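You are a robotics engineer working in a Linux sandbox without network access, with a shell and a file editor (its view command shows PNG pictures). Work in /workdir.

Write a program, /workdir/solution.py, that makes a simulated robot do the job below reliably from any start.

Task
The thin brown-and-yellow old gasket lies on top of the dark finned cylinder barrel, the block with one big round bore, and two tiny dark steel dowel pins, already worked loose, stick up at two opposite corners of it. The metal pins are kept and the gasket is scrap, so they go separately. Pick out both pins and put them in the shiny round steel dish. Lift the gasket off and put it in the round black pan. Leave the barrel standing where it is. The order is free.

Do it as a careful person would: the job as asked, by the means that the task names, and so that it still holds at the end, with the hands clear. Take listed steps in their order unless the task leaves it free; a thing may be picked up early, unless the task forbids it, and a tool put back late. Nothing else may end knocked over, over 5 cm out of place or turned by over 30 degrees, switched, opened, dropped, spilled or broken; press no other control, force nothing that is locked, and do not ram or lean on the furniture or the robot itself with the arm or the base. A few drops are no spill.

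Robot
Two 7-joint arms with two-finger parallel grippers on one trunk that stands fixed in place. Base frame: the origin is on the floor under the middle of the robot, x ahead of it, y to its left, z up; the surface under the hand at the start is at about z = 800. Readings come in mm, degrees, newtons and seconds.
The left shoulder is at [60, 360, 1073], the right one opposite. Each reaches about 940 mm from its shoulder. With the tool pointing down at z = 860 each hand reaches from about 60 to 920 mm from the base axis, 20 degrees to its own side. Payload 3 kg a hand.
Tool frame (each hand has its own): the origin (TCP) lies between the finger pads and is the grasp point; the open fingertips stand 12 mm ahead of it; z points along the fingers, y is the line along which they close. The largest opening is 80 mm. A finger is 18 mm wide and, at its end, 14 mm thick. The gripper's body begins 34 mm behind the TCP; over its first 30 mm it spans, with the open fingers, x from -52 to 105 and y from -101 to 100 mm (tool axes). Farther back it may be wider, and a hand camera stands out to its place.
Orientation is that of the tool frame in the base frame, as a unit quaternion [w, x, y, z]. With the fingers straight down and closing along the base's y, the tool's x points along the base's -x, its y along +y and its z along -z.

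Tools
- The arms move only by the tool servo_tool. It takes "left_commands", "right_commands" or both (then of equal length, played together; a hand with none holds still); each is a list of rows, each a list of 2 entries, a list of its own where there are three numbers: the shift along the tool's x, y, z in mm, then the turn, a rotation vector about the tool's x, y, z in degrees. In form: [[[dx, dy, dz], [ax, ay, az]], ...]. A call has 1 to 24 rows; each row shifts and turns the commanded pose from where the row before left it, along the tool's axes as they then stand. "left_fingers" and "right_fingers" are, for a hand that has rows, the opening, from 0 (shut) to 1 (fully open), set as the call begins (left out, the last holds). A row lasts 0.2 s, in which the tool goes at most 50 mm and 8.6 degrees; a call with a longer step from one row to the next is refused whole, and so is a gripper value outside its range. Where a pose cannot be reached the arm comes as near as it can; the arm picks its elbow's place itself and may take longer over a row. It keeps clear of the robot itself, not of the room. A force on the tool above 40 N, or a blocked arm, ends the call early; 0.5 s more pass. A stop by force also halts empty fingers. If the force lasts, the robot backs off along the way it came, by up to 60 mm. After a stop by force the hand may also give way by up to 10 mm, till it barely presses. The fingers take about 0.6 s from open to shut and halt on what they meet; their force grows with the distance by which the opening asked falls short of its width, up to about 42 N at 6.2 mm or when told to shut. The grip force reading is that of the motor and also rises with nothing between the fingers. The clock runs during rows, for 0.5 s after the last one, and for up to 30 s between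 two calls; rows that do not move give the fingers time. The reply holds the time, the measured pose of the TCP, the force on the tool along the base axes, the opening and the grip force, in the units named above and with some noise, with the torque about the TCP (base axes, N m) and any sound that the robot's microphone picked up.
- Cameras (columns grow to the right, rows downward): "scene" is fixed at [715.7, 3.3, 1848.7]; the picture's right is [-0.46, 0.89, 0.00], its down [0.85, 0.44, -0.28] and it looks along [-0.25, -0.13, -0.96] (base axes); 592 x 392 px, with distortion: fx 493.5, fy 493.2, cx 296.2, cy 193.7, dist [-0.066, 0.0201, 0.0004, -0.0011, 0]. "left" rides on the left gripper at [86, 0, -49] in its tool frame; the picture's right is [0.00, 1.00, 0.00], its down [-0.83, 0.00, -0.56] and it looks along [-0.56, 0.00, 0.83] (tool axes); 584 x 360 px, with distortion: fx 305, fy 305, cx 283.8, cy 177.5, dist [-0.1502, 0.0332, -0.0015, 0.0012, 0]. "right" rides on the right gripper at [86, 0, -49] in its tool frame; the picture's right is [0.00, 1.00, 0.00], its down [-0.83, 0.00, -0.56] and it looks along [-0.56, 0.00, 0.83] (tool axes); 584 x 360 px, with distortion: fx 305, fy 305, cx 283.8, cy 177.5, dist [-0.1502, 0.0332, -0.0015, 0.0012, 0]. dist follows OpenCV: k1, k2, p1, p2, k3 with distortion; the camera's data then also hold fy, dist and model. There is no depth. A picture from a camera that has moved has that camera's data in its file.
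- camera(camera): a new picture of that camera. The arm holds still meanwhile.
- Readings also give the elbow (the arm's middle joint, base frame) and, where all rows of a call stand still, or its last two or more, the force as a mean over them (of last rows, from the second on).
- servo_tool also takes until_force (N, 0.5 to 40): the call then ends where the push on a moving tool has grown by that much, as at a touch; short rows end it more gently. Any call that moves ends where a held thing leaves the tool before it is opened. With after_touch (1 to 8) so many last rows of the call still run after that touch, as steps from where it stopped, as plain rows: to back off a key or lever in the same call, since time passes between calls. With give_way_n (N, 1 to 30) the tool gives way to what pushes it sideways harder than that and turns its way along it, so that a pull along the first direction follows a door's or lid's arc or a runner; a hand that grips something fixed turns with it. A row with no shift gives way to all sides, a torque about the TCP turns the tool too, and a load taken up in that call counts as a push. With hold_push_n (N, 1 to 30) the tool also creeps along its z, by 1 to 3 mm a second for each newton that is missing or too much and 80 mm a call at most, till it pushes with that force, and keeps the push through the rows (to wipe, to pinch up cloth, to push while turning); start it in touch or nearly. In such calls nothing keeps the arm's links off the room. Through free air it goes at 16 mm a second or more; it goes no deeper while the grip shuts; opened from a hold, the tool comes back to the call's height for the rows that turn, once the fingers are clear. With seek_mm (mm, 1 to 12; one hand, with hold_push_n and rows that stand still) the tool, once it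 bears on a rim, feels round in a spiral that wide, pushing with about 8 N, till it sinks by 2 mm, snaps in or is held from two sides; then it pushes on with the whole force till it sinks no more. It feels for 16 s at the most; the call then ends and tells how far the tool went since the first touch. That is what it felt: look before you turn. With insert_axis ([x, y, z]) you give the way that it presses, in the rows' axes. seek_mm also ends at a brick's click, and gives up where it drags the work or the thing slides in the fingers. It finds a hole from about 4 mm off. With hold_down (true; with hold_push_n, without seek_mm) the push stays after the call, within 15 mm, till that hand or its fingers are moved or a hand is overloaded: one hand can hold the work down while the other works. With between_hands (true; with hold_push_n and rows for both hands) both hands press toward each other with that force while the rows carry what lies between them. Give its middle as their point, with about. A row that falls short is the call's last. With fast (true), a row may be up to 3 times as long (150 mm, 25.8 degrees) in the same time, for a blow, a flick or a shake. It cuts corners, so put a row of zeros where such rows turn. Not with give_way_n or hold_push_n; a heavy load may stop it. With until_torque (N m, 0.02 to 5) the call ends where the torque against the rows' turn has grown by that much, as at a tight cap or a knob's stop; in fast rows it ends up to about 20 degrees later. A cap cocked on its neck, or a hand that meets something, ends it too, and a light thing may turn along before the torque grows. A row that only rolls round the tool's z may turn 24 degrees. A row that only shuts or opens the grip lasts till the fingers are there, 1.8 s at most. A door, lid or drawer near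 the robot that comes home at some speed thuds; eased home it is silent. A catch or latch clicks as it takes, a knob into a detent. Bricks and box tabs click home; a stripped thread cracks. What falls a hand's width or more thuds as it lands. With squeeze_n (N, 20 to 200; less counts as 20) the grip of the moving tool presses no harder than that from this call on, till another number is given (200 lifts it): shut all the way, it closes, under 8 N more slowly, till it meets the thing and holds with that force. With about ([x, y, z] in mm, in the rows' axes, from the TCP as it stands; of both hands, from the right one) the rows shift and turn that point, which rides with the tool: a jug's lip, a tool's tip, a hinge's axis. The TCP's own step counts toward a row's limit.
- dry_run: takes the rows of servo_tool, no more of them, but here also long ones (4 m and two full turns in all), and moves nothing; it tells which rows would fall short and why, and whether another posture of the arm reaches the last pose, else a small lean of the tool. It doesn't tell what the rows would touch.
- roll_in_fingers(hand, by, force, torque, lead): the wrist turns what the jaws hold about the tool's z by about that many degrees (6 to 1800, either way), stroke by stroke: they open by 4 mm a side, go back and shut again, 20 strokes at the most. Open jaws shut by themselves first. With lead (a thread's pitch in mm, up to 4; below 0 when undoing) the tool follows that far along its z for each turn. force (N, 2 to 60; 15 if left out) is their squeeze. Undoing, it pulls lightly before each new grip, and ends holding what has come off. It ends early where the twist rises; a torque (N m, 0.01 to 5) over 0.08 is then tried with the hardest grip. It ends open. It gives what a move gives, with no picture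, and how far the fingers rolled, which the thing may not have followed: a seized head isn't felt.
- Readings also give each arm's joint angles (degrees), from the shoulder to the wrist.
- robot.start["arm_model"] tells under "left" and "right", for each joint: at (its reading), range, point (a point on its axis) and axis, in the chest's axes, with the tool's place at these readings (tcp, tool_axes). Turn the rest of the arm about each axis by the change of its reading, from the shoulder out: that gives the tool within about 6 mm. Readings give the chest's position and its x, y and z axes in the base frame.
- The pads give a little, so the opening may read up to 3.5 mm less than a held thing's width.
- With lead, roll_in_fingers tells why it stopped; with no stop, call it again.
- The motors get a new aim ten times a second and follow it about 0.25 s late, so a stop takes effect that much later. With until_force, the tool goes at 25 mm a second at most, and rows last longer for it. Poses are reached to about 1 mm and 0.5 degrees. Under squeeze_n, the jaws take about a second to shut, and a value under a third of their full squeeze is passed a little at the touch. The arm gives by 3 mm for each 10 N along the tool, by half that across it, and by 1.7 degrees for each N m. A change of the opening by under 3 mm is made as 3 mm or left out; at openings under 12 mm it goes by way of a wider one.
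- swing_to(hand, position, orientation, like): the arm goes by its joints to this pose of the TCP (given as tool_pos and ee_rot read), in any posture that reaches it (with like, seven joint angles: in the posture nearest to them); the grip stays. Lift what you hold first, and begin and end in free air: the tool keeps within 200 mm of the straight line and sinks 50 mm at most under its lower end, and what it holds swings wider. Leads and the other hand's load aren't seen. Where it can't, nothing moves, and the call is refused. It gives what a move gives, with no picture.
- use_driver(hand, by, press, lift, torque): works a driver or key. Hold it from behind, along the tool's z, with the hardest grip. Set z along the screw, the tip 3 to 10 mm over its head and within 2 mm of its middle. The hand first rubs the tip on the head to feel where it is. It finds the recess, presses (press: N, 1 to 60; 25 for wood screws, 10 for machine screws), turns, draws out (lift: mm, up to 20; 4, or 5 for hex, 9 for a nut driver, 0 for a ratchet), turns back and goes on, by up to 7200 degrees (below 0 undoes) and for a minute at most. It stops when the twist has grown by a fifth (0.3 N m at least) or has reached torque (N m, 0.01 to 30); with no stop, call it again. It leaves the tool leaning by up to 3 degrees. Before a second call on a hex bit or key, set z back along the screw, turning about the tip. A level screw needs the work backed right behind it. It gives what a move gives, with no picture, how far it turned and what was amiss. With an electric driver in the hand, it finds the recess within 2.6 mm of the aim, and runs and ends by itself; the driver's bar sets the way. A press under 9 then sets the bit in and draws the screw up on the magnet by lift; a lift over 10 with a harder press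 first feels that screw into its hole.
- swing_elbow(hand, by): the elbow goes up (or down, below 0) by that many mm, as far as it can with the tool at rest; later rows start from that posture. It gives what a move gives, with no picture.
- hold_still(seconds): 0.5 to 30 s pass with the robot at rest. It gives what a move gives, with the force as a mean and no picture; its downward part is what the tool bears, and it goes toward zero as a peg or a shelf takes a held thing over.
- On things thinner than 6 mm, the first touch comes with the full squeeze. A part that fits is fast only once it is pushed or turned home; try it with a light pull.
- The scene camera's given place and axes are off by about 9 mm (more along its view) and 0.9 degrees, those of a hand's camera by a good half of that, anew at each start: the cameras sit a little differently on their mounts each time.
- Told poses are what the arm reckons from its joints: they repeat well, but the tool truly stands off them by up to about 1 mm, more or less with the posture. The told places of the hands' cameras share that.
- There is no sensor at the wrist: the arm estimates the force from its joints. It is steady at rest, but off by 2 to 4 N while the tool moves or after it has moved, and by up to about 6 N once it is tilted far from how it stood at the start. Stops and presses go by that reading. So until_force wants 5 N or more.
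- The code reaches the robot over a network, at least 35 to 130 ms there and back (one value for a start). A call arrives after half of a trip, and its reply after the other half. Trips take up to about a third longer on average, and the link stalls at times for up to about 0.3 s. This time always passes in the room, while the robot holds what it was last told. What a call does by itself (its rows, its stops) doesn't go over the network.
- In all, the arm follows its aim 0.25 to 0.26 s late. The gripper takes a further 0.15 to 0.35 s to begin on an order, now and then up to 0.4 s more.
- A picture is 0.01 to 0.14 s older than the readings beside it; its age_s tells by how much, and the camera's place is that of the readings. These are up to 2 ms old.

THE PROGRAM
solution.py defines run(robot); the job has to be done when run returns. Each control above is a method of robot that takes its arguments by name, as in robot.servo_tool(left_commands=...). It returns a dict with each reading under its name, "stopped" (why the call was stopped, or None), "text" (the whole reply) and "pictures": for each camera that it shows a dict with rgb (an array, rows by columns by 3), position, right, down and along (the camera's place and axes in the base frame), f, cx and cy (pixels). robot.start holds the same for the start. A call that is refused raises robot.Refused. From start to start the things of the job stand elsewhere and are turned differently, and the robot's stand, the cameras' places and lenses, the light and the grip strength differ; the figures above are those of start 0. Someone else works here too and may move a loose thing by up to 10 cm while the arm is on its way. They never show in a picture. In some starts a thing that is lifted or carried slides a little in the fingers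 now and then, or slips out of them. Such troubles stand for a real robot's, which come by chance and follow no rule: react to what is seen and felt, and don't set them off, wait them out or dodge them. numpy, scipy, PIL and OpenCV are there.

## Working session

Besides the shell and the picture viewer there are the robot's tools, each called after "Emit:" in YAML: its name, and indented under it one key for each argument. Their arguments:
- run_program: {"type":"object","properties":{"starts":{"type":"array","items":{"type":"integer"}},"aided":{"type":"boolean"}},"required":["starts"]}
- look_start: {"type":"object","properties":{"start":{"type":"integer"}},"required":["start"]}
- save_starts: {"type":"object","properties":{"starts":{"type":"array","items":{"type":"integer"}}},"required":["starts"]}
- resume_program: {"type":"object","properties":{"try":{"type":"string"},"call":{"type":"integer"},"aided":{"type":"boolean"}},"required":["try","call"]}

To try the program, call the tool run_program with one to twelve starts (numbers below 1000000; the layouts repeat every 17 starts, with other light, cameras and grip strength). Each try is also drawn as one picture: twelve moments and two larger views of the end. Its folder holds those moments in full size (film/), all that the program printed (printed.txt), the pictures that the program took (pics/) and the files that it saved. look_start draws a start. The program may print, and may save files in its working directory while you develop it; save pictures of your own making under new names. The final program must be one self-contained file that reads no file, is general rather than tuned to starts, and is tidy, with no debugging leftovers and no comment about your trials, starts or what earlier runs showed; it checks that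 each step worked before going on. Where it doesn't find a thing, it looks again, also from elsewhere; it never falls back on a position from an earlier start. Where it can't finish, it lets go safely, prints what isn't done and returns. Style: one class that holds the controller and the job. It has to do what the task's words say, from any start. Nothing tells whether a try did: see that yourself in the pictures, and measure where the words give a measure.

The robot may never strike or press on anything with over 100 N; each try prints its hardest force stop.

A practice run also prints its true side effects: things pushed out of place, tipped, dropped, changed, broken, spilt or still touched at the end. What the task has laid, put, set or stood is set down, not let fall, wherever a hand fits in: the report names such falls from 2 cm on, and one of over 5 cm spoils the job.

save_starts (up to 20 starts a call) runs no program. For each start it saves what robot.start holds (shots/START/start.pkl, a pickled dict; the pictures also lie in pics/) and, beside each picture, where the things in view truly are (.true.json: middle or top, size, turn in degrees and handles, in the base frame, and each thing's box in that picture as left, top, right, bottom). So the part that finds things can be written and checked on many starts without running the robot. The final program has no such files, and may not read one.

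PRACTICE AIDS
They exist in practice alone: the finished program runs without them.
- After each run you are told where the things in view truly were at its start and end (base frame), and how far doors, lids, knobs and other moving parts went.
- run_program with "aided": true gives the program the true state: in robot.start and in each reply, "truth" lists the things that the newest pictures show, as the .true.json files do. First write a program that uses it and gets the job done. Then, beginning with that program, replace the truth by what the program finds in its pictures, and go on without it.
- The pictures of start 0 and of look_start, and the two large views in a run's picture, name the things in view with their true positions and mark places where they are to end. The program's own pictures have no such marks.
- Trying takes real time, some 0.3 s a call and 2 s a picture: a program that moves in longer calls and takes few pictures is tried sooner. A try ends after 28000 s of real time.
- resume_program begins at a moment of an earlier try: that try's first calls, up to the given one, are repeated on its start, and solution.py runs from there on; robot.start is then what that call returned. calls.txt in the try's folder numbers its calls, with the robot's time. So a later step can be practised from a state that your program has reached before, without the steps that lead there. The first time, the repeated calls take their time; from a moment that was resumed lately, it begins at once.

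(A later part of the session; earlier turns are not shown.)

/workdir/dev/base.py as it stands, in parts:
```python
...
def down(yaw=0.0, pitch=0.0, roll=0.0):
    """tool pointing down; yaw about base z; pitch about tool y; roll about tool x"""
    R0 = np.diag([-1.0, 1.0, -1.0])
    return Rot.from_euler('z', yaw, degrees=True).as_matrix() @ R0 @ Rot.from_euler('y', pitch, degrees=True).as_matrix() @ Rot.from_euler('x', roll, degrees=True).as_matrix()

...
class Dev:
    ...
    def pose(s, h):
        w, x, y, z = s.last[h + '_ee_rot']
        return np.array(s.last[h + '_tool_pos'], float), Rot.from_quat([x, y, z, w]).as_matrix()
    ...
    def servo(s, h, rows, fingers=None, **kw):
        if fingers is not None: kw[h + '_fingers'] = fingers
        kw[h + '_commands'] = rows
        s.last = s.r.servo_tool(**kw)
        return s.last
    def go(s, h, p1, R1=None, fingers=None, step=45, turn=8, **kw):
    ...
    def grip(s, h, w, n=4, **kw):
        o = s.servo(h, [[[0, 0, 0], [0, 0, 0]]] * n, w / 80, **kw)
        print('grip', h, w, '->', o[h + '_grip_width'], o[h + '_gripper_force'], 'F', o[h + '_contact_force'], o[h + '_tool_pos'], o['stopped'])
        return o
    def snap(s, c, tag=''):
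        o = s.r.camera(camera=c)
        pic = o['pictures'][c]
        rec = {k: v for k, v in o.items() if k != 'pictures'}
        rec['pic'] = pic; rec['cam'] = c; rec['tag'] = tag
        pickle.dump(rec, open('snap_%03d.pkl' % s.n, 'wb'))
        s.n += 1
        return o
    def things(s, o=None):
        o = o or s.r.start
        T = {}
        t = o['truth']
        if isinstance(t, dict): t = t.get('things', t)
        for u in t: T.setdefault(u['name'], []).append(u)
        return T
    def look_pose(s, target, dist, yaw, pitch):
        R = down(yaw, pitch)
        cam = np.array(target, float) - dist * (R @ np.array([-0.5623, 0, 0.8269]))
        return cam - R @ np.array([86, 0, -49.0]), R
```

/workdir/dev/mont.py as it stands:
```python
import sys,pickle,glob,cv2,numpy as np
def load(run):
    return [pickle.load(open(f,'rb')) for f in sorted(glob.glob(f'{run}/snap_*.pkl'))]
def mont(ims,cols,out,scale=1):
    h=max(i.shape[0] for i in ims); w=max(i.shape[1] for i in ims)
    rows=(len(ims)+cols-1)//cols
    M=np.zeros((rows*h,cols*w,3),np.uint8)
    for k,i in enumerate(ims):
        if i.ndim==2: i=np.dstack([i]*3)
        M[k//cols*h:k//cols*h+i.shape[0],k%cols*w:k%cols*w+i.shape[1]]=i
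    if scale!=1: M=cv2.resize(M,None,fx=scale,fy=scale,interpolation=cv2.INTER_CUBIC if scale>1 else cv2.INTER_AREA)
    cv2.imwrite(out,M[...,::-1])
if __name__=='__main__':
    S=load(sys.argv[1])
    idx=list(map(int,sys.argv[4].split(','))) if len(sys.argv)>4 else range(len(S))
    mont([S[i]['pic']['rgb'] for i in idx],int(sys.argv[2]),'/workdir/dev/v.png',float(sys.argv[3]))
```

View /workdir/dev/v.png

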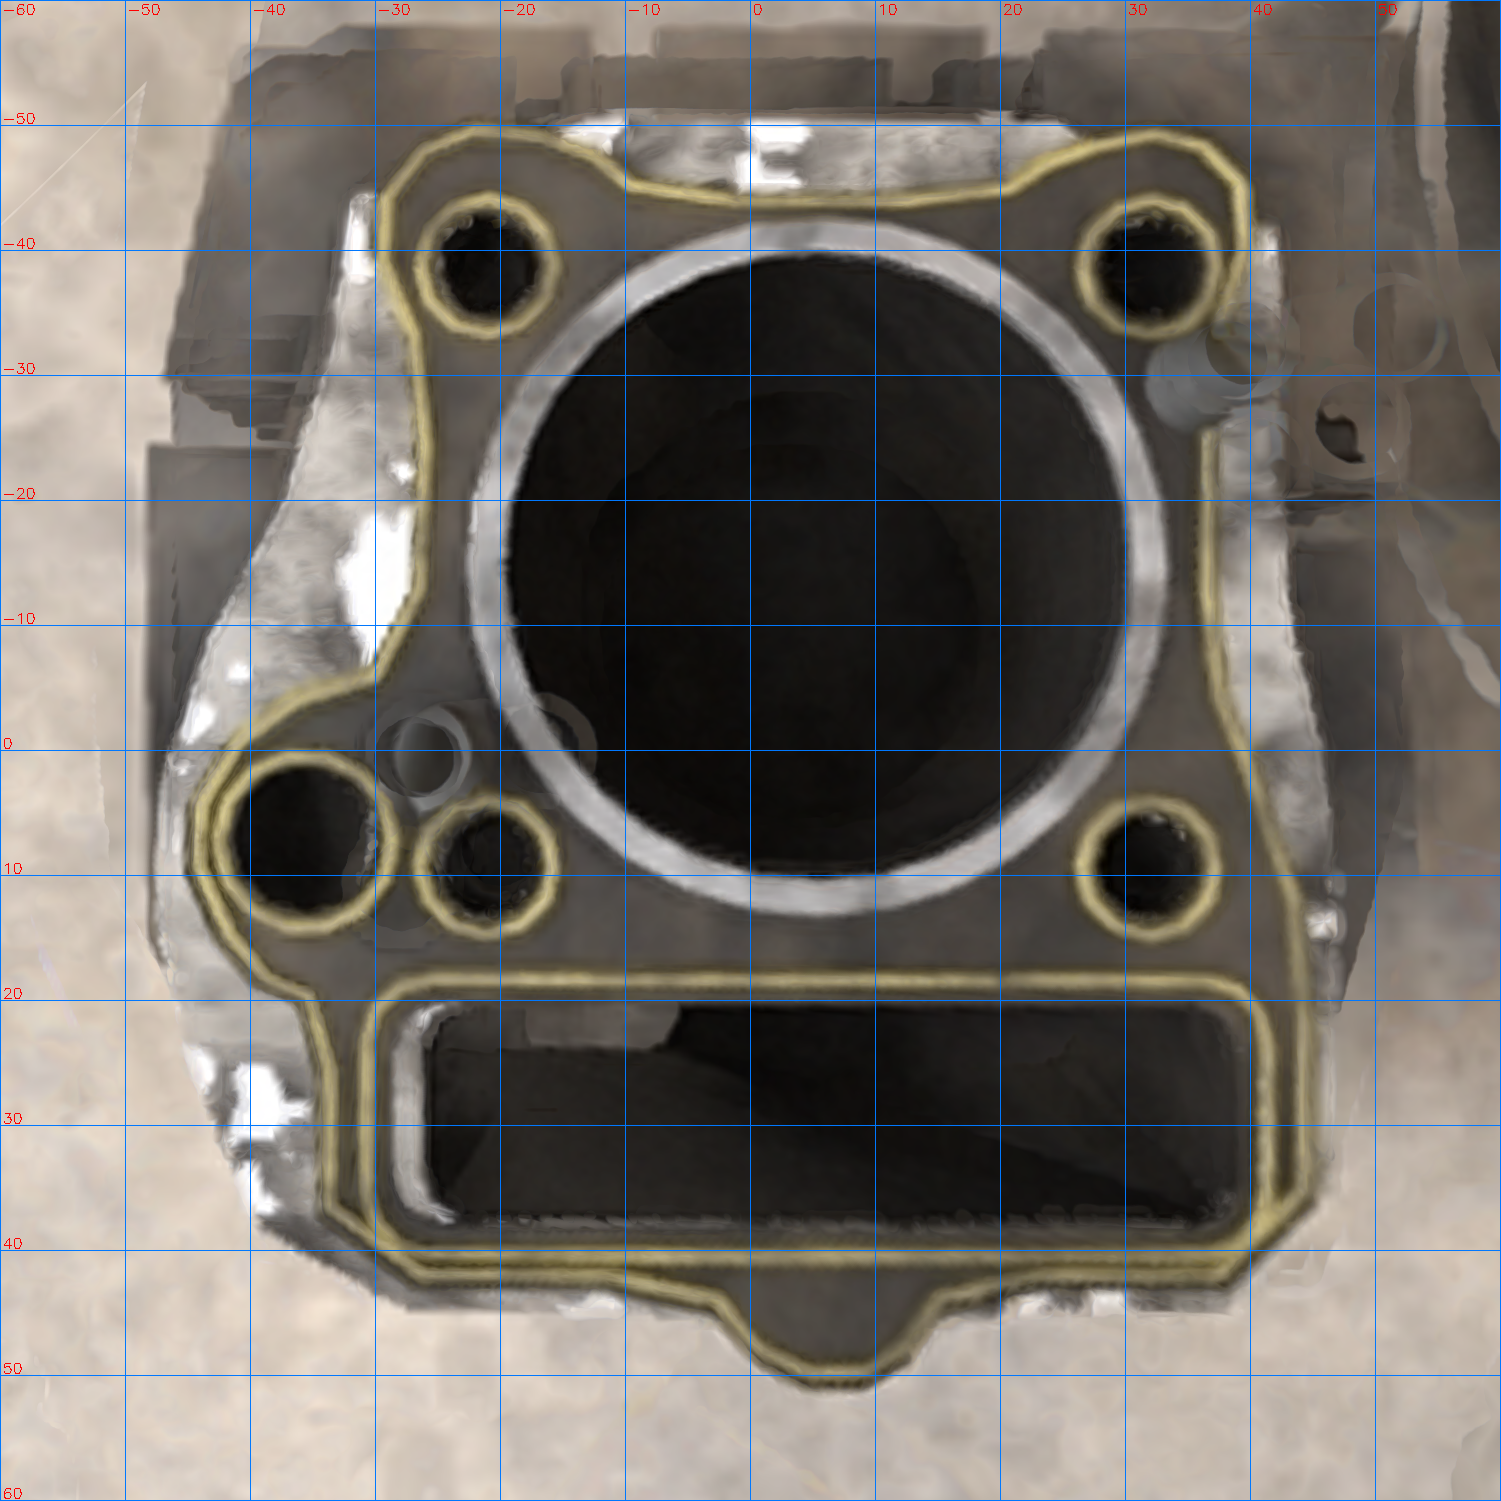

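```bash
cd /workdir; cat > dev/e2.py <<'E'
def run(robot):
    d = Dev(robot)
    T = d.things()
    g = np.array(T['old head gasket'][0]['centre'])
    dish = np.array(T['steel parts dish'][0]['centre'])
    pins = sorted([np.array(t['centre']) for t in T['dowel pin']], key=lambda p: p[1])
    h = 'right'
    # left watches from the side
    p, R = d.look_pose(g+[0,0,10], 300, -90, -20)
    d.go('left', [500, 380, 1100], down(-60))
    d.go('left', p, R)
    for k, pin in enumerate(pins):
        R = down(60)
        d.go(h, [pin[0], pin[1], 960], R, fingers=26/80)
        d.snap(h)
        d.go(h, [pin[0], pin[1], 912], R)
        d.go(h, [pin[0], pin[1], 903.5], R, step=5)
        d.snap(h); d.snap('left')
        d.grip(h, 0, 6, squeeze_n=20)
        d.snap(h); d.snap('left')
        d.go(h, [pin[0], pin[1], 925], R, step=5)
        o = d.snap(h); d.snap('left')
        d.go(h, [dish[0] + 20*(2*k-1), dish[1], 925], R, step=25)
        d.go(h, [dish[0] + 20*(2*k-1), dish[1], 835], R, step=25)
        d.snap(h)
        o = d.go(h, [dish[0] + 20*(2*k-1), dish[1], 810], R, step=2, until_force=5)
        print(o['text'])
        d.grip(h, 20, 3)
        d.go(h, [dish[0] + 20*(2*k-1), dish[1], 940], R, step=25)
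        o = d.snap(h)
        print([t for t in o['truth'] if 'pin' in t['name']])
    d.go(h, [500, -350, 1100], down(30))
E
cat dev/base.py dev/e2.py > solution.py
```

```text
(no output)
```

Emit:
run_program:
  starts: [0]
  aided: true

```text
start 0: the program ran to its end; ended at 45 s after 41 calls; force stops 0; side effects: none; picture: runs/003_start0/film.png
truly, at the start (base frame, mm): dowel pin middle [545.0, -30.0, 896.0], turned -90.0 degrees; steel parts dish middle [684.0, -271.0, 821.0], turned -70.0 degrees; dowel pin middle [515.0, 30.0, 896.0], turned -90.0 degrees; old head gasket middle [545.0, -6.0, 889.0], turned -90.0 degrees; drain pan middle [493.0, 160.0, 826.0], turned 96.0 degrees; cylinder barrel middle [540.0, -2.0, 844.0], turned -90.0 degrees; petrol bottle middle [782.0, 79.0, 843.0], turned 149.0 degrees
truly, at the end (base frame, mm): dowel pin middle [665.0, -270.0, 821.0], turned -90.0 degrees; steel parts dish middle [684.0, -271.0, 821.0], turned -70.0 degrees; dowel pin middle [704.0, -272.0, 821.0], turned -89.0 degrees; old head gasket middle [545.0, -6.0, 889.0], turned -90.0 degrees; drain pan middle [493.0, 160.0, 826.0], turned 96.0 degrees; cylinder barrel middle [540.0, -2.0, 844.0], turned -90.0 degrees; petrol bottle middle [782.0, 79.0, 843.0], turned 149.0 degrees; bottle cap middle [847.0, 188.0, 843.0], turned 149.0 degrees; air filter box middle [684.0, 488.0, 843.0], turned -90.0 degrees
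 'yaw': -90.0, 'tilt': 0, 'foot_top_z': [889.0, 903.0]}]
go right [515.  30. 960.] err [-0.5 -0.6 -1.1] rot 0.64 F [-2.0, -0.1, -0.1] w 25.6 0.1 None t 25.5 []
go right [515.  30. 912.] err [ 0.6 -0.3  0.2] rot 0.62 F [-1.8, -1.2, 2.0] w 25.6 0.1 None t 26.6 []
go right [515.   30.  903.5] err [0.2 1.  0.1] rot 0.10 F [-1.1, -0.4, -0.3] w 25.6 0.1 None t 27.6 []
grip right 0 -> 7.7 20.1 F [-0.9, -0.2, -0.4] [515.2, 30.8, 903.6] None
go right [515.  30. 925.] err [-0.4 -0.6 -0.6] rot 0.15 F [-1.2, 0.0, 0.0] w 7.7 19.7 None t 32.3 []
go right [ 704. -271.  925.] err [1.4 0.6 1.1] rot 0.10 F [-1.3, -0.7, -0.5] w 7.7 19.9 None t 36.1 []
go right [ 704. -271.  835.] err [-0.2 -0.2 -0.9] rot 0.44 F [-0.7, -1.3, -0.1] w 7.7 19.2 None t 37.7 []
go right [ 704. -271.  810.] err [ 0.3 -0.3 18.3] rot 0.41 F [-1.9, -1.1, -0.6] w 7.7 19.5 stopped in row 6 (right hand): the force on the tool changed by as much as was asked; the commanded pose now lies on the row's line, as far along as the tool got t 39.6 []
t: 39.6
left_tool_pos: [546.8, 139.7, 1057.4]
left_ee_rot: [0.121, 0.693, 0.7, -0.124]
left_contact_force: [-0.4, 0.0, 0.0]
left_torque: [0.05, 0.08, 0.11]
left_grip_width: 80.0
left_gripper_force: 0.0
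left_joint angles: [26.9, -4.3, -7.3, 128.0, 23.6, 51.9, -83.7]
left_elbow: [117.2, 343.0, 1393.9]
right_tool_pos: [704.3, -271.3, 828.3]
right_ee_rot: [0.0, -0.503, 0.864, 0.0]
right_contact_force: [-1.9, -1.1, -0.6]
right_torque: [0.01, -0.21, 0.03]
right_grip_width: 7.7
right_gripper_force: 19.5
right_joint angles: [0.2, 36.7, 8.2, 103.9, -7.7, 39.9, -47.7]
right_elbow: [314.0, -347.1, 1277.1]
right joints allow a turn about the tool's z of: [200.0, -190.0]
chest position: [-0.0, 0.1, 1073.0]
chest axes: [[1.0, 0.0, 0.0], [0.0, 1.0, 0.0], [0.0, 0.0, 1.0]]
stopped in row 6 (right hand): the force on the tool changed by as much as was asked; the commanded pose now lies on the row's line, as far along as the tool got
grip right 20 -> 19.5 0.1 F [-2.0, -0.5, 0.0] [704.3, -271.3, 828.3] None
go right [ 704. -271.  940.] err [-1.4 -0.4 -0.6] rot 0.43 F [-1.2, 0.5, -0.6] w 19.5 0.0 None t 42.9 []
[{'name': 'dowel pin', 'centre': [665.0, -270.0, 821.0], 'size': [8.0, 8.0, 14.0], 'yaw': -90.0, 'tilt': 0, 'foot_top_z': [814.0, 828.0]}, {'name': 'dowel pin', 'centre': [704.0, -272.0, 821.0], 'size': [8.0, 8.0, 14.0], 'yaw': -89.0, 'tilt': 0, 'foot_top_z': [814.0, 828.0]}]
go right [ 500. -350. 1100.] err [ 0.4  2.  -0.2] rot 0.43 F [-1.5, 0.7, -0.5] w 19.5 0.2 None t 44.9 []
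```

```bash
cd /workdir; grep -E "^go|^grip" runs/003_start0/printed.txt | cut -c1-200; python3 dev/mont.py runs/003_start0 3 1 0,1,2,3,4,5,6,7,8,10,12,17
```

```text
go left [ 500.  380. 1100.] err [-0.3  0.4  0.9] rot 0.49 F [0.2, -1.3, -0.4] w 80.0 0.0 None t 2.2 []
go left [ 545.   139.8 1057.8] err [ 1.6 -0.1 -0.3] rot 0.65 F [-0.8, -0.6, 1.0] w 80.0 0.1 None t 4.0 []
go right [545. -30. 960.] err [0.7 0.1 0.3] rot 0.41 F [-1.7, -0.9, -0.1] w 25.6 0.0 None t 6.2 []
go right [545. -30. 912.] err [-0.2  0.   0. ] rot 0.16 F [-1.5, -0.2, 1.2] w 25.6 0.0 None t 7.3 []
go right [545.  -30.  903.5] err [-0.2 -0.4 -0.3] rot 0.47 F [-0.9, 0.1, -0.7] w 25.6 0.0 None t 8.3 []
grip right 0 -> 7.7 22.4 F [-0.8, 0.3, -0.7] [544.8, -30.4, 903.3] None
go right [545. -30. 925.] err [0.  0.2 0.3] rot 0.11 F [-1.6, -0.4, -0.4] w 7.7 22.4 None t 13.7 []
go right [ 664. -271.  925.] err [-1.6 -1.   0.5] rot 0.64 F [-2.0, 0.2, 0.0] w 7.7 22.8 None t 16.9 []
go right [ 664. -271.  835.] err [0.4 0.7 0.3] rot 0.41 F [-0.2, 1.0, 1.1] w 7.7 23.0 None t 18.2 []
go right [ 664. -271.  810.] err [ 0.3  0.9 18. ] rot 0.41 F [-1.5, -0.8, 0.0] w 7.7 22.6 stopped in row 6 (right hand): the force on the tool changed by as much as was asked; the commanded pose now l
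grip right 20 -> 19.5 0.0 F [-0.6, -0.1, -1.0] [663.6, -270.5, 828.0] None
go right [ 664. -271.  940.] err [-0.6  0.3 -0.4] rot 0.34 F [-1.4, -0.9, -1.5] w 19.5 0.1 None t 23.2 []
go right [515.  30. 960.] err [-0.5 -0.6 -1.1] rot 0.64 F [-2.0, -0.1, -0.1] w 25.6 0.1 None t 25.5 []
go right [515.  30. 912.] err [ 0.6 -0.3  0.2] rot 0.62 F [-1.8, -1.2, 2.0] w 25.6 0.1 None t 26.6 []
go right [515.   30.  903.5] err [0.2 1.  0.1] rot 0.10 F [-1.1, -0.4, -0.3] w 25.6 0.1 None t 27.6 []
grip right 0 -> 7.7 20.1 F [-0.9, -0.2, -0.4] [515.2, 30.8, 903.6] None
go right [515.  30. 925.] err [-0.4 -0.6 -0.6] rot 0.15 F [-1.2, 0.0, 0.0] w 7.7 19.7 None t 32.3 []
go right [ 704. -271.  925.] err [1.4 0.6 1.1] rot 0.10 F [-1.3, -0.7, -0.5] w 7.7 19.9 None t 36.1 []
go right [ 704. -271.  835.] err [-0.2 -0.2 -0.9] rot 0.44 F [-0.7, -1.3, -0.1] w 7.7 19.2 None t 37.7 []
go right [ 704. -271.  810.] err [ 0.3 -0.3 18.3] rot 0.41 F [-1.9, -1.1, -0.6] w 7.7 19.5 stopped in row 6 (right hand): the force on the tool changed by as much as was asked; the commanded pose now 
grip right 20 -> 19.5 0.1 F [-2.0, -0.5, 0.0] [704.3, -271.3, 828.3] None
go right [ 704. -271.  940.] err [-1.4 -0.4 -0.6] rot 0.43 F [-1.2, 0.5, -0.6] w 19.5 0.0 None t 42.9 []
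go right [ 500. -350. 1100.] err [ 0.4  2.  -0.2] rot 0.43 F [-1.5, 0.7, -0.5] w 19.5 0.2 None t 44.9 []
```

View /workdir/dev/v.png

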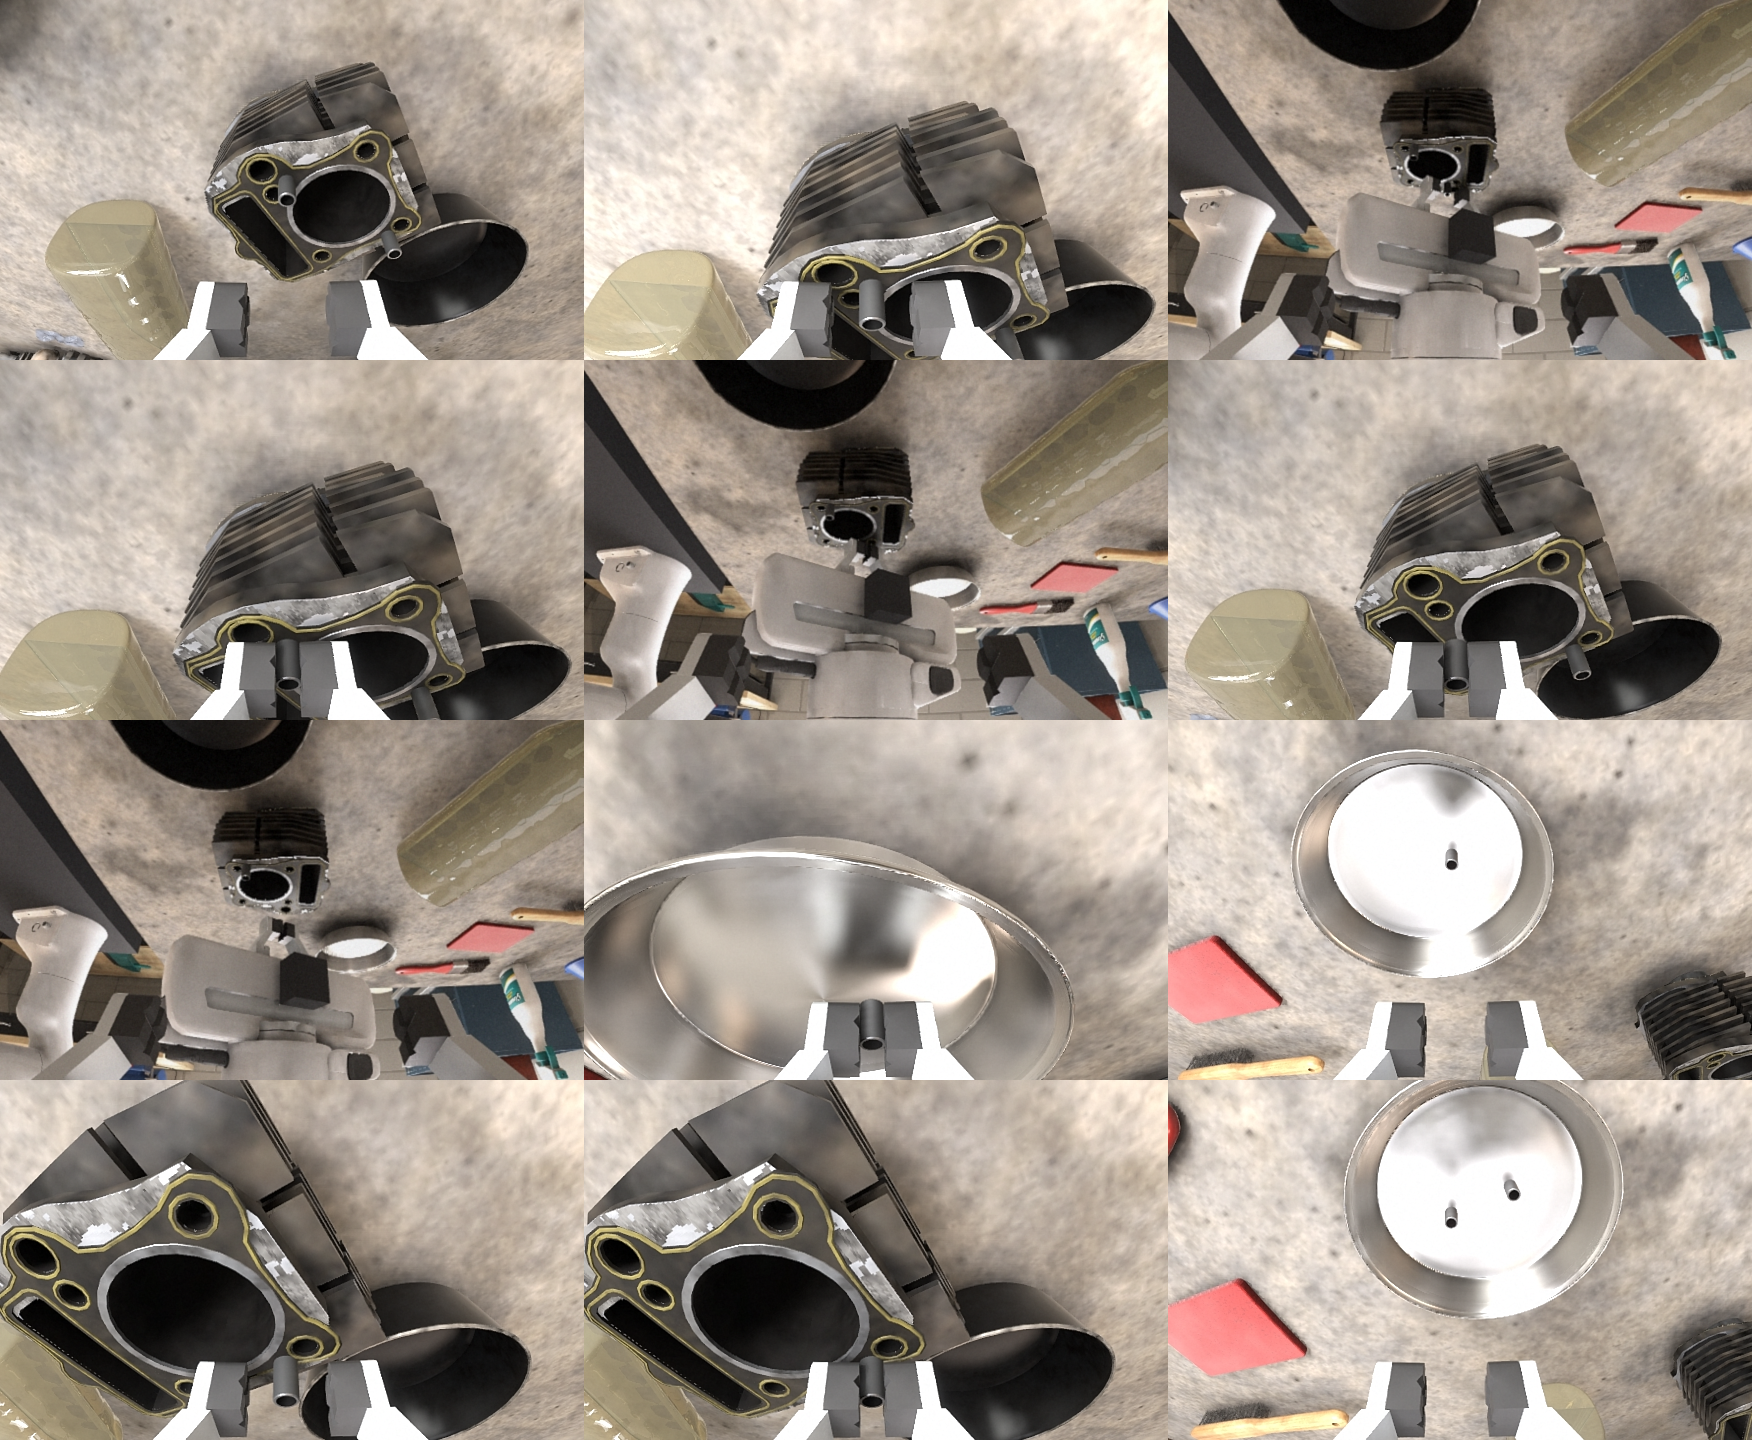

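```bash
cd /workdir; cat >> dev/base.py <<'E'

def side(psi, th, up=1):
    """fingers point along heading psi, th degrees below level; they close in the upright plane"""
    a, t = np.radians(psi), np.radians(th)
    z = np.array([np.cos(t) * np.cos(a), np.cos(t) * np.sin(a), -np.sin(t)])
    y = up * np.array([np.sin(t) * np.cos(a), np.sin(t) * np.sin(a), np.cos(t)])
    return np.column_stack([np.cross(y, z), y, z])
def show(o, names=('gasket', 'barrel')):
    for t in o['truth']:
        if any(n in t['name'] for n in names): print('   ', t['name'], t['centre'], t['yaw'], t['tilt'], t['foot_top_z'], t['size'])
E
cat > dev/e3.py <<'E'
def run(robot):
    d = Dev(robot)
    h = 'left'
    b = np.array([530., 0, 889])
    p, R = d.look_pose(b+[-20,0,10], 330, 90, -35)
    d.go('right', [500, -330, 1060], down(70))
    d.go('right', p, R)
    R = down(0)
    d.go(h, b + [20, 0, 80], R, fingers=40/80)
    d.go(h, b + [20, 0, 20], R)
    o = d.go(h, b + [20, 0, 8], R, step=1.5, until_force=5)
    print(o['text'])
    d.snap(h); show(d.snap('right'))
    o = d.servo(h, [[[3,0,0],[0,0,0]]]*11, hold_push_n=4)
    print(o['text'])
    d.snap(h); show(d.snap('right'))
    p, R = d.pose(h)
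    d.go(h, p + [0,0,90], R, step=15)
    show(d.snap(h)); d.snap('right')
    d.go(h, [430, 60, 1000], down(-90))
    p, R = d.pose(h)
    for psi in (20, 0, -20, -45):
        for th in (20, 30, 45):
            for x in (410, 460, 610):
                rows = d.rows(p, R, np.array([x, 26., 890]), side(psi, th), 1000, 30)
                o = robot.dry_run(left_commands=rows)
                print(psi, th, x, o['text'])
E
cat dev/base.py dev/e3.py > solution.py
```

```text
(no output)
```

Emit:
resume_program:
  try: "003_start0"
  call: 41
  aided: true

```text
start 0: the program ran to its end; ended at 67 s after 50 calls; force stops 0; side effects: none; picture: runs/004_start0/film.png
truly, at the start (base frame, mm): dowel pin middle [545.0, -30.0, 896.0], turned -90.0 degrees; steel parts dish middle [684.0, -271.0, 821.0], turned -70.0 degrees; dowel pin middle [515.0, 30.0, 896.0], turned -90.0 degrees; old head gasket middle [545.0, -6.0, 889.0], turned -90.0 degrees; drain pan middle [493.0, 160.0, 826.0], turned 96.0 degrees; cylinder barrel middle [540.0, -2.0, 844.0], turned -90.0 degrees; petrol bottle middle [782.0, 79.0, 843.0], turned 149.0 degrees
truly, at the end (base frame, mm): dowel pin middle [665.0, -270.0, 821.0], turned -90.0 degrees; steel parts dish middle [684.0, -271.0, 821.0], turned -70.0 degrees; dowel pin middle [704.0, -272.0, 821.0], turned -89.0 degrees; old head gasket middle [528.0, -7.0, 889.0], turned -89.0 degrees; drain pan middle [493.0, 160.0, 826.0], turned 96.0 degrees; cylinder barrel middle [540.0, -2.0, 844.0], turned -90.0 degrees; petrol bottle middle [782.0, 79.0, 843.0], turned 149.0 degrees
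7, 0.14]
right_grip_width: 19.5
right_gripper_force: 0.1
right_joint angles: [15.7, -10.3, -6.7, 140.7, 43.8, 52.1, -109.1]
right_elbow: [86.2, -362.9, 1398.9]
left joints allow a turn about the tool's z of: [280.0, -120.0]
chest position: [-0.0, 0.1, 1073.0]
chest axes: [[1.0, 0.0, 0.0001], [0.0, 1.0, 0.0], [-0.0001, 0.0, 1.0]]
    old head gasket [528.0, -7.0, 889.0] -89.0 0 [888.0, 889.0] [92.0, 102.0, 1.0]
    cylinder barrel [540.0, -2.0, 844.0] -90.0 0 [800.0, 888.0] [108.0, 111.0, 88.0]
go left [5.166e+02 3.000e-01 9.918e+02] err [-0.2  0.4 -1.4] rot 0.26 F [0.1, -0.5, 0.2] w 40.0 0.1 None t 60.0 []
    old head gasket [528.0, -7.0, 889.0] -89.0 0 [888.0, 889.0] [92.0, 102.0, 1.0]
    cylinder barrel [540.0, -2.0, 844.0] -90.0 0 [800.0, 888.0] [108.0, 111.0, 88.0]
go left [ 430.   60. 1000.] err [-0.2 -0.2 -0.4] rot 0.23 F [1.4, -0.3, 0.4] w 40.0 0.1 None t 63.2 []
20 20 410 every row is in reach
20 20 460 every row is in reach
20 20 610 every row is in reach
20 30 410 every row is in reach
20 30 460 every row is in reach
20 30 610 every row is in reach
20 45 410 every row is in reach
20 45 460 every row is in reach
20 45 610 every row is in reach
0 20 410 every row is in reach
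0 20 460 every row is in reach
0 20 610 every row is in reach
0 30 410 every row is in reach
0 30 460 every row is in reach
0 30 610 every row is in reach
0 45 410 every row is in reach
0 45 460 every row is in reach
0 45 610 every row is in reach
-20 20 410 every row is in reach
-20 20 460 every row is in reach
-20 20 610 every row is in reach
-20 30 410 every row is in reach
-20 30 460 every row is in reach
-20 30 610 every row is in reach
-20 45 410 every row is in reach
-20 45 460 every row is in reach
-20 45 610 every row is in reach
-45 20 410 left hand would fall short: row 3 (row 3: joint 5 at its end (1 is at the shoulder); short by 14.0 mm and 10.0 degrees; no clear posture reaches the last pose from here; it does with the tool turned by [11.0, 11.0, 0.0] degrees about the base axes)
-45 20 460 left hand would fall short: row 3 (row 3: joint 5 at its end (1 is at the shoulder); short by 14.0 mm and 10.0 degrees; no clear posture reaches the last pose from here; it does with the tool turned by [11.0, 11.0, 0.0] degrees about the base axes)
-45 20 610 every row is in reach
-45 30 410 every row is in reach
-45 30 460 every row is in reach
-45 30 610 every row is in reach
-45 45 410 every row is in reach
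-45 45 460 every row is in reach
-45 45 610 every row is in reach
```

```bash
cd /workdir; grep -E "^go|^grip|^left_(tool|con|ee)|^    |stop|push|^t:" runs/004_start0/printed.txt | cut -c1-300; python3 dev/mont.py runs/004_start0 2 1.5
```

```text
go right [ 500. -330. 1060.] err [-0.4 -0.3 -0.2] rot 0.46 F [-1.4, -0.5, -0.7] w 19.5 0.0 None t 46.7 []
go right [ 510.  -210.  1025.3] err [ 1.  -0.1  0.8] rot 0.42 F [-1.1, 1.3, 1.5] w 19.5 0.1 None t 48.5 []
go left [550.   0. 969.] err [0.8 0.3 0.1] rot 0.40 F [1.7, -0.3, 0.3] w 40.0 0.0 None t 51.7 []
go left [550.   0. 909.] err [ 0.  -0.4 -0.5] rot 0.34 F [-0.6, -0.6, -0.3] w 40.0 0.1 None t 52.7 []
go left [550.   0. 897.] err [-0.6 -0.3  4.9] rot 0.38 F [0.1, -0.3, 1.0] w 40.0 0.0 stopped in row 8 (left hand): the force on the tool changed by as much as was asked; the commanded pose now lies on the row's line, as far along as the tool got t 55.0 []
t: 55.0
left_tool_pos: [549.4, -0.3, 901.9]
left_ee_rot: [-0.001, 0.003, 1.0, -0.001]
left_contact_force: [0.1, -0.3, 1.0]
stopped in row 8 (left hand): the force on the tool changed by as much as was asked; the commanded pose now lies on the row's line, as far along as the tool got
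    old head gasket [545.0, -6.0, 889.0] -90.0 0 [888.0, 889.0] [92.0, 102.0, 1.0]
    cylinder barrel [540.0, -2.0, 844.0] -90.0 0 [800.0, 888.0] [108.0, 111.0, 88.0]
t: 58.0
left_tool_pos: [516.6, 0.3, 901.8]
left_ee_rot: [-0.001, 0.003, 1.0, 0.0]
left_contact_force: [2.0, 0.7, 1.8]
    old head gasket [528.0, -7.0, 889.0] -89.0 0 [888.0, 889.0] [92.0, 102.0, 1.0]
    cylinder barrel [540.0, -2.0, 844.0] -90.0 0 [800.0, 888.0] [108.0, 111.0, 88.0]
go left [5.166e+02 3.000e-01 9.918e+02] err [-0.2  0.4 -1.4] rot 0.26 F [0.1, -0.5, 0.2] w 40.0 0.1 None t 60.0 []
    old head gasket [528.0, -7.0, 889.0] -89.0 0 [888.0, 889.0] [92.0, 102.0, 1.0]
    cylinder barrel [540.0, -2.0, 844.0] -90.0 0 [800.0, 888.0] [108.0, 111.0, 88.0]
go left [ 430.   60. 1000.] err [-0.2 -0.2 -0.4] rot 0.23 F [1.4, -0.3, 0.4] w 40.0 0.1 None t 63.2 []
```

View /workdir/dev/v.png

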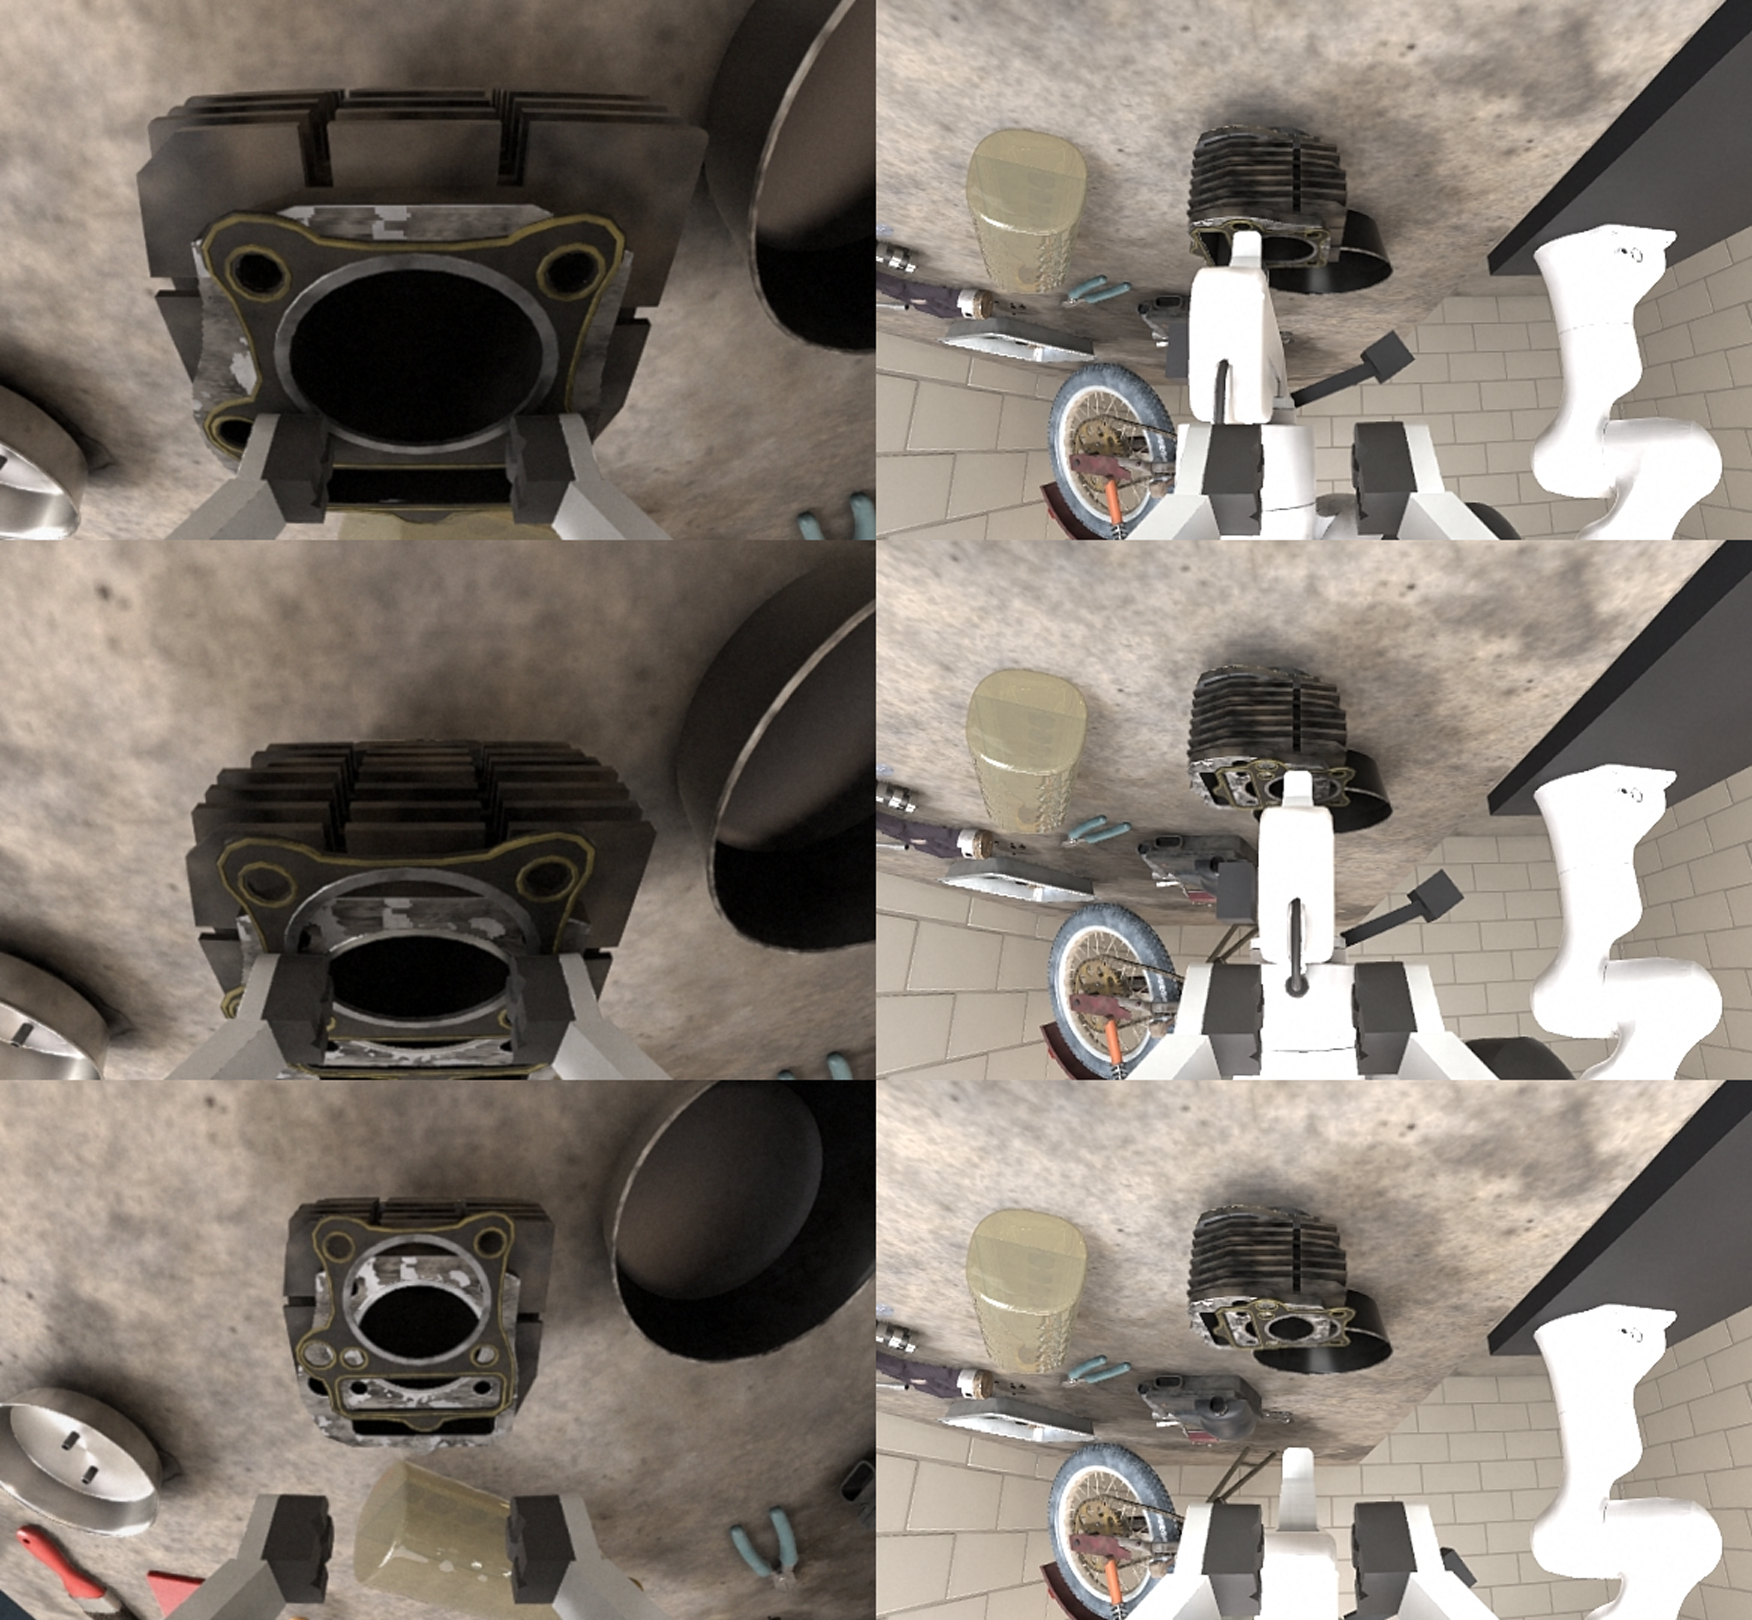

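```bash
cd /workdir; cat > dev/e4.py <<'E'
def run(robot):
    d = Dev(robot)
    h = 'left'
    b = np.array([530., 0, 889])
    R = down(0)
    d.go(h, b + [3, 0, 80], R, fingers=40/80)
    d.go(h, b + [3, 0, 18], R)
    o = d.go(h, b + [3, 0, 8], R, step=1.5, until_force=5)
    o = d.servo(h, [[[0,0,0],[0,0,0]]]*4+[[[2,0,0],[0,0,0]]]*9, hold_push_n=7)
    print(o['left_tool_pos'], o['left_contact_force'], o['stopped'])
    p, R = d.pose(h)
    d.go(h, p + [0,0,90], R, step=15)
    o = d.snap(h); show(o)
    g = np.array(d.things(o)['old head gasket'][0]['centre'])
    edge = g + [-50, 32.5, -0.5]
    d.go(h, [400, 60, 1000], down(-90))
    th = 35
    R = side(0, th)
    z = R[:, 2]
    tcp = edge + np.array([6, 0, -2])
    d.go(h, tcp + [-40, 0, 50], R, fingers=24/80)
    d.go(h, tcp + [-30, 0, 0], R, step=15)
    d.snap(h); d.snap('right')
    d.go(h, tcp, R, step=3, until_force=6)
    d.snap(h); show(d.snap('right'))
    d.grip(h, 0, 6, squeeze_n=20)
    d.snap(h); show(d.snap('right'))
    for dz in (10, 25, 45, 80):
        d.go(h, tcp + [0, 0, dz], R, step=4)
        show(d.snap(h)); d.snap('right')
E
cat dev/base.py dev/e4.py > solution.py
```

```text
(no output)
```

Emit:
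resume_program:
  try: "004_start0"
  call: 55
  aided: true

```text
start 0: the program ran to its end; ended at 95 s after 29 calls; force stops 0; side effects: gasket is still touched; picture: runs/005_start0/film.png
truly, at the start (base frame, mm): dowel pin middle [545.0, -30.0, 896.0], turned -90.0 degrees; steel parts dish middle [684.0, -271.0, 821.0], turned -70.0 degrees; dowel pin middle [515.0, 30.0, 896.0], turned -90.0 degrees; old head gasket middle [545.0, -6.0, 889.0], turned -90.0 degrees; drain pan middle [493.0, 160.0, 826.0], turned 96.0 degrees; cylinder barrel middle [540.0, -2.0, 844.0], turned -90.0 degrees; petrol bottle middle [782.0, 79.0, 843.0], turned 149.0 degrees
truly, at the end (base frame, mm): steel parts dish middle [684.0, -271.0, 821.0], turned -70.0 degrees; dowel pin middle [704.0, -272.0, 821.0], turned -89.0 degrees; old head gasket middle [505.0, -13.0, 941.0], turned -101.0 degrees; drain pan middle [493.0, 160.0, 826.0], turned 96.0 degrees; cylinder barrel middle [540.0, -2.0, 844.0], turned -91.0 degrees; petrol bottle middle [782.0, 79.0, 843.0], turned 149.0 degrees
left [533.   0. 897.] err [ 0.5 -0.2  4.8] rot 0.23 F [-0.4, 0.3, 1.4] w 40.0 0.0 stopped in row 7 (left hand): the force on the tool changed by as much as was asked; the commanded pose now lies on the row's line, as far along as the tool got t 69.2 []
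[516.5, -0.3, 901.8] [3.0, -0.4, 6.7] None
go left [ 5.165e+02 -3.000e-01  9.918e+02] err [-0.7  0.2 -3.8] rot 0.16 F [-0.1, -0.3, -1.1] w 40.0 0.1 None t 74.2 []
    old head gasket [516.0, -7.0, 889.0] -89.0 0 [888.0, 889.0] [92.0, 102.0, 1.0]
    cylinder barrel [540.0, -2.0, 844.0] -90.0 0 [800.0, 888.0] [108.0, 111.0, 88.0]
go left [ 400.   60. 1000.] err [ 0.3 -0.5  0.3] rot 0.27 F [2.0, -1.0, 0.1] w 40.0 0.1 None t 77.3 []
go left [432.   25.5 936.5] err [-0.2  0.5 -0.1] rot 0.20 F [3.4, -0.3, -0.2] w 24.0 0.1 None t 79.5 []
go left [442.   25.5 886.5] err [-0.1  0.8 -0.1] rot 0.20 F [2.2, -0.4, 0.4] w 24.0 0.1 None t 80.9 []
go left [472.   25.5 886.5] err [-0.2 -0.6  0.4] rot 0.22 F [3.2, 0.2, -0.8] w 24.0 0.1 None t 83.9 []
    old head gasket [522.0, -11.0, 889.0] -97.0 0 [888.0, 889.0] [92.0, 102.0, 1.0]
    cylinder barrel [540.0, -2.0, 844.0] -90.0 0 [800.0, 888.0] [108.0, 111.0, 88.0]
grip left 0 -> 9.3 18.2 F [-0.4, 1.8, 12.5] [470.9, 24.0, 891.8] None
    old head gasket [510.0, -13.0, 889.0] -101.0 1 [887.0, 890.0] [92.0, 102.0, 1.0]
    cylinder barrel [540.0, -2.0, 844.0] -90.0 0 [800.0, 888.0] [108.0, 111.0, 88.0]
go left [472.   25.5 896.5] err [ 0.3  0.3 -3.2] rot 0.57 F [3.2, -0.4, 2.5] w 9.0 17.2 None t 88.5 []
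    old head gasket [511.0, -12.0, 889.0] -102.0 0 [888.0, 890.0] [92.0, 102.0, 1.0]
    cylinder barrel [540.0, -2.0, 844.0] -91.0 0 [800.0, 888.0] [108.0, 111.0, 88.0]
go left [472.   25.5 911.5] err [ 0.7  0.1 -1.2] rot 0.20 F [3.8, 0.4, 1.1] w 5.4 18.4 None t 90.3 []
    old head gasket [512.0, -13.0, 899.0] -102.0 12 [886.0, 912.0] [92.0, 102.0, 1.0]
    cylinder barrel [540.0, -2.0, 844.0] -91.0 0 [800.0, 888.0] [108.0, 111.0, 88.0]
go left [472.   25.5 931.5] err [ 0.8 -0.7  0.1] rot 0.33 F [3.3, -1.3, 1.4] w 2.2 18.9 None t 92.3 []
    old head gasket [509.0, -13.0, 912.0] -102.0 27 [884.0, 940.0] [92.0, 102.0, 1.0]
    cylinder barrel [540.0, -2.0, 844.0] -91.0 0 [800.0, 888.0] [108.0, 111.0, 88.0]
go left [472.   25.5 966.5] err [-0.3  0.2 -1.1] rot 0.59 F [3.9, 0.3, -1.0] w 1.0 19.6 None t 94.9 []
    old head gasket [505.0, -13.0, 941.0] -101.0 36 [906.0, 976.0] [92.0, 102.0, 1.0]
    cylinder barrel [540.0, -2.0, 844.0] -91.0 0 [800.0, 888.0] [108.0, 111.0, 88.0]
```

```bash
cd /workdir; python3 dev/mont.py runs/005_start0 3 1 0,1,2,3,4,5,6,9,10,11,13,14
```

```text
(no output)
```

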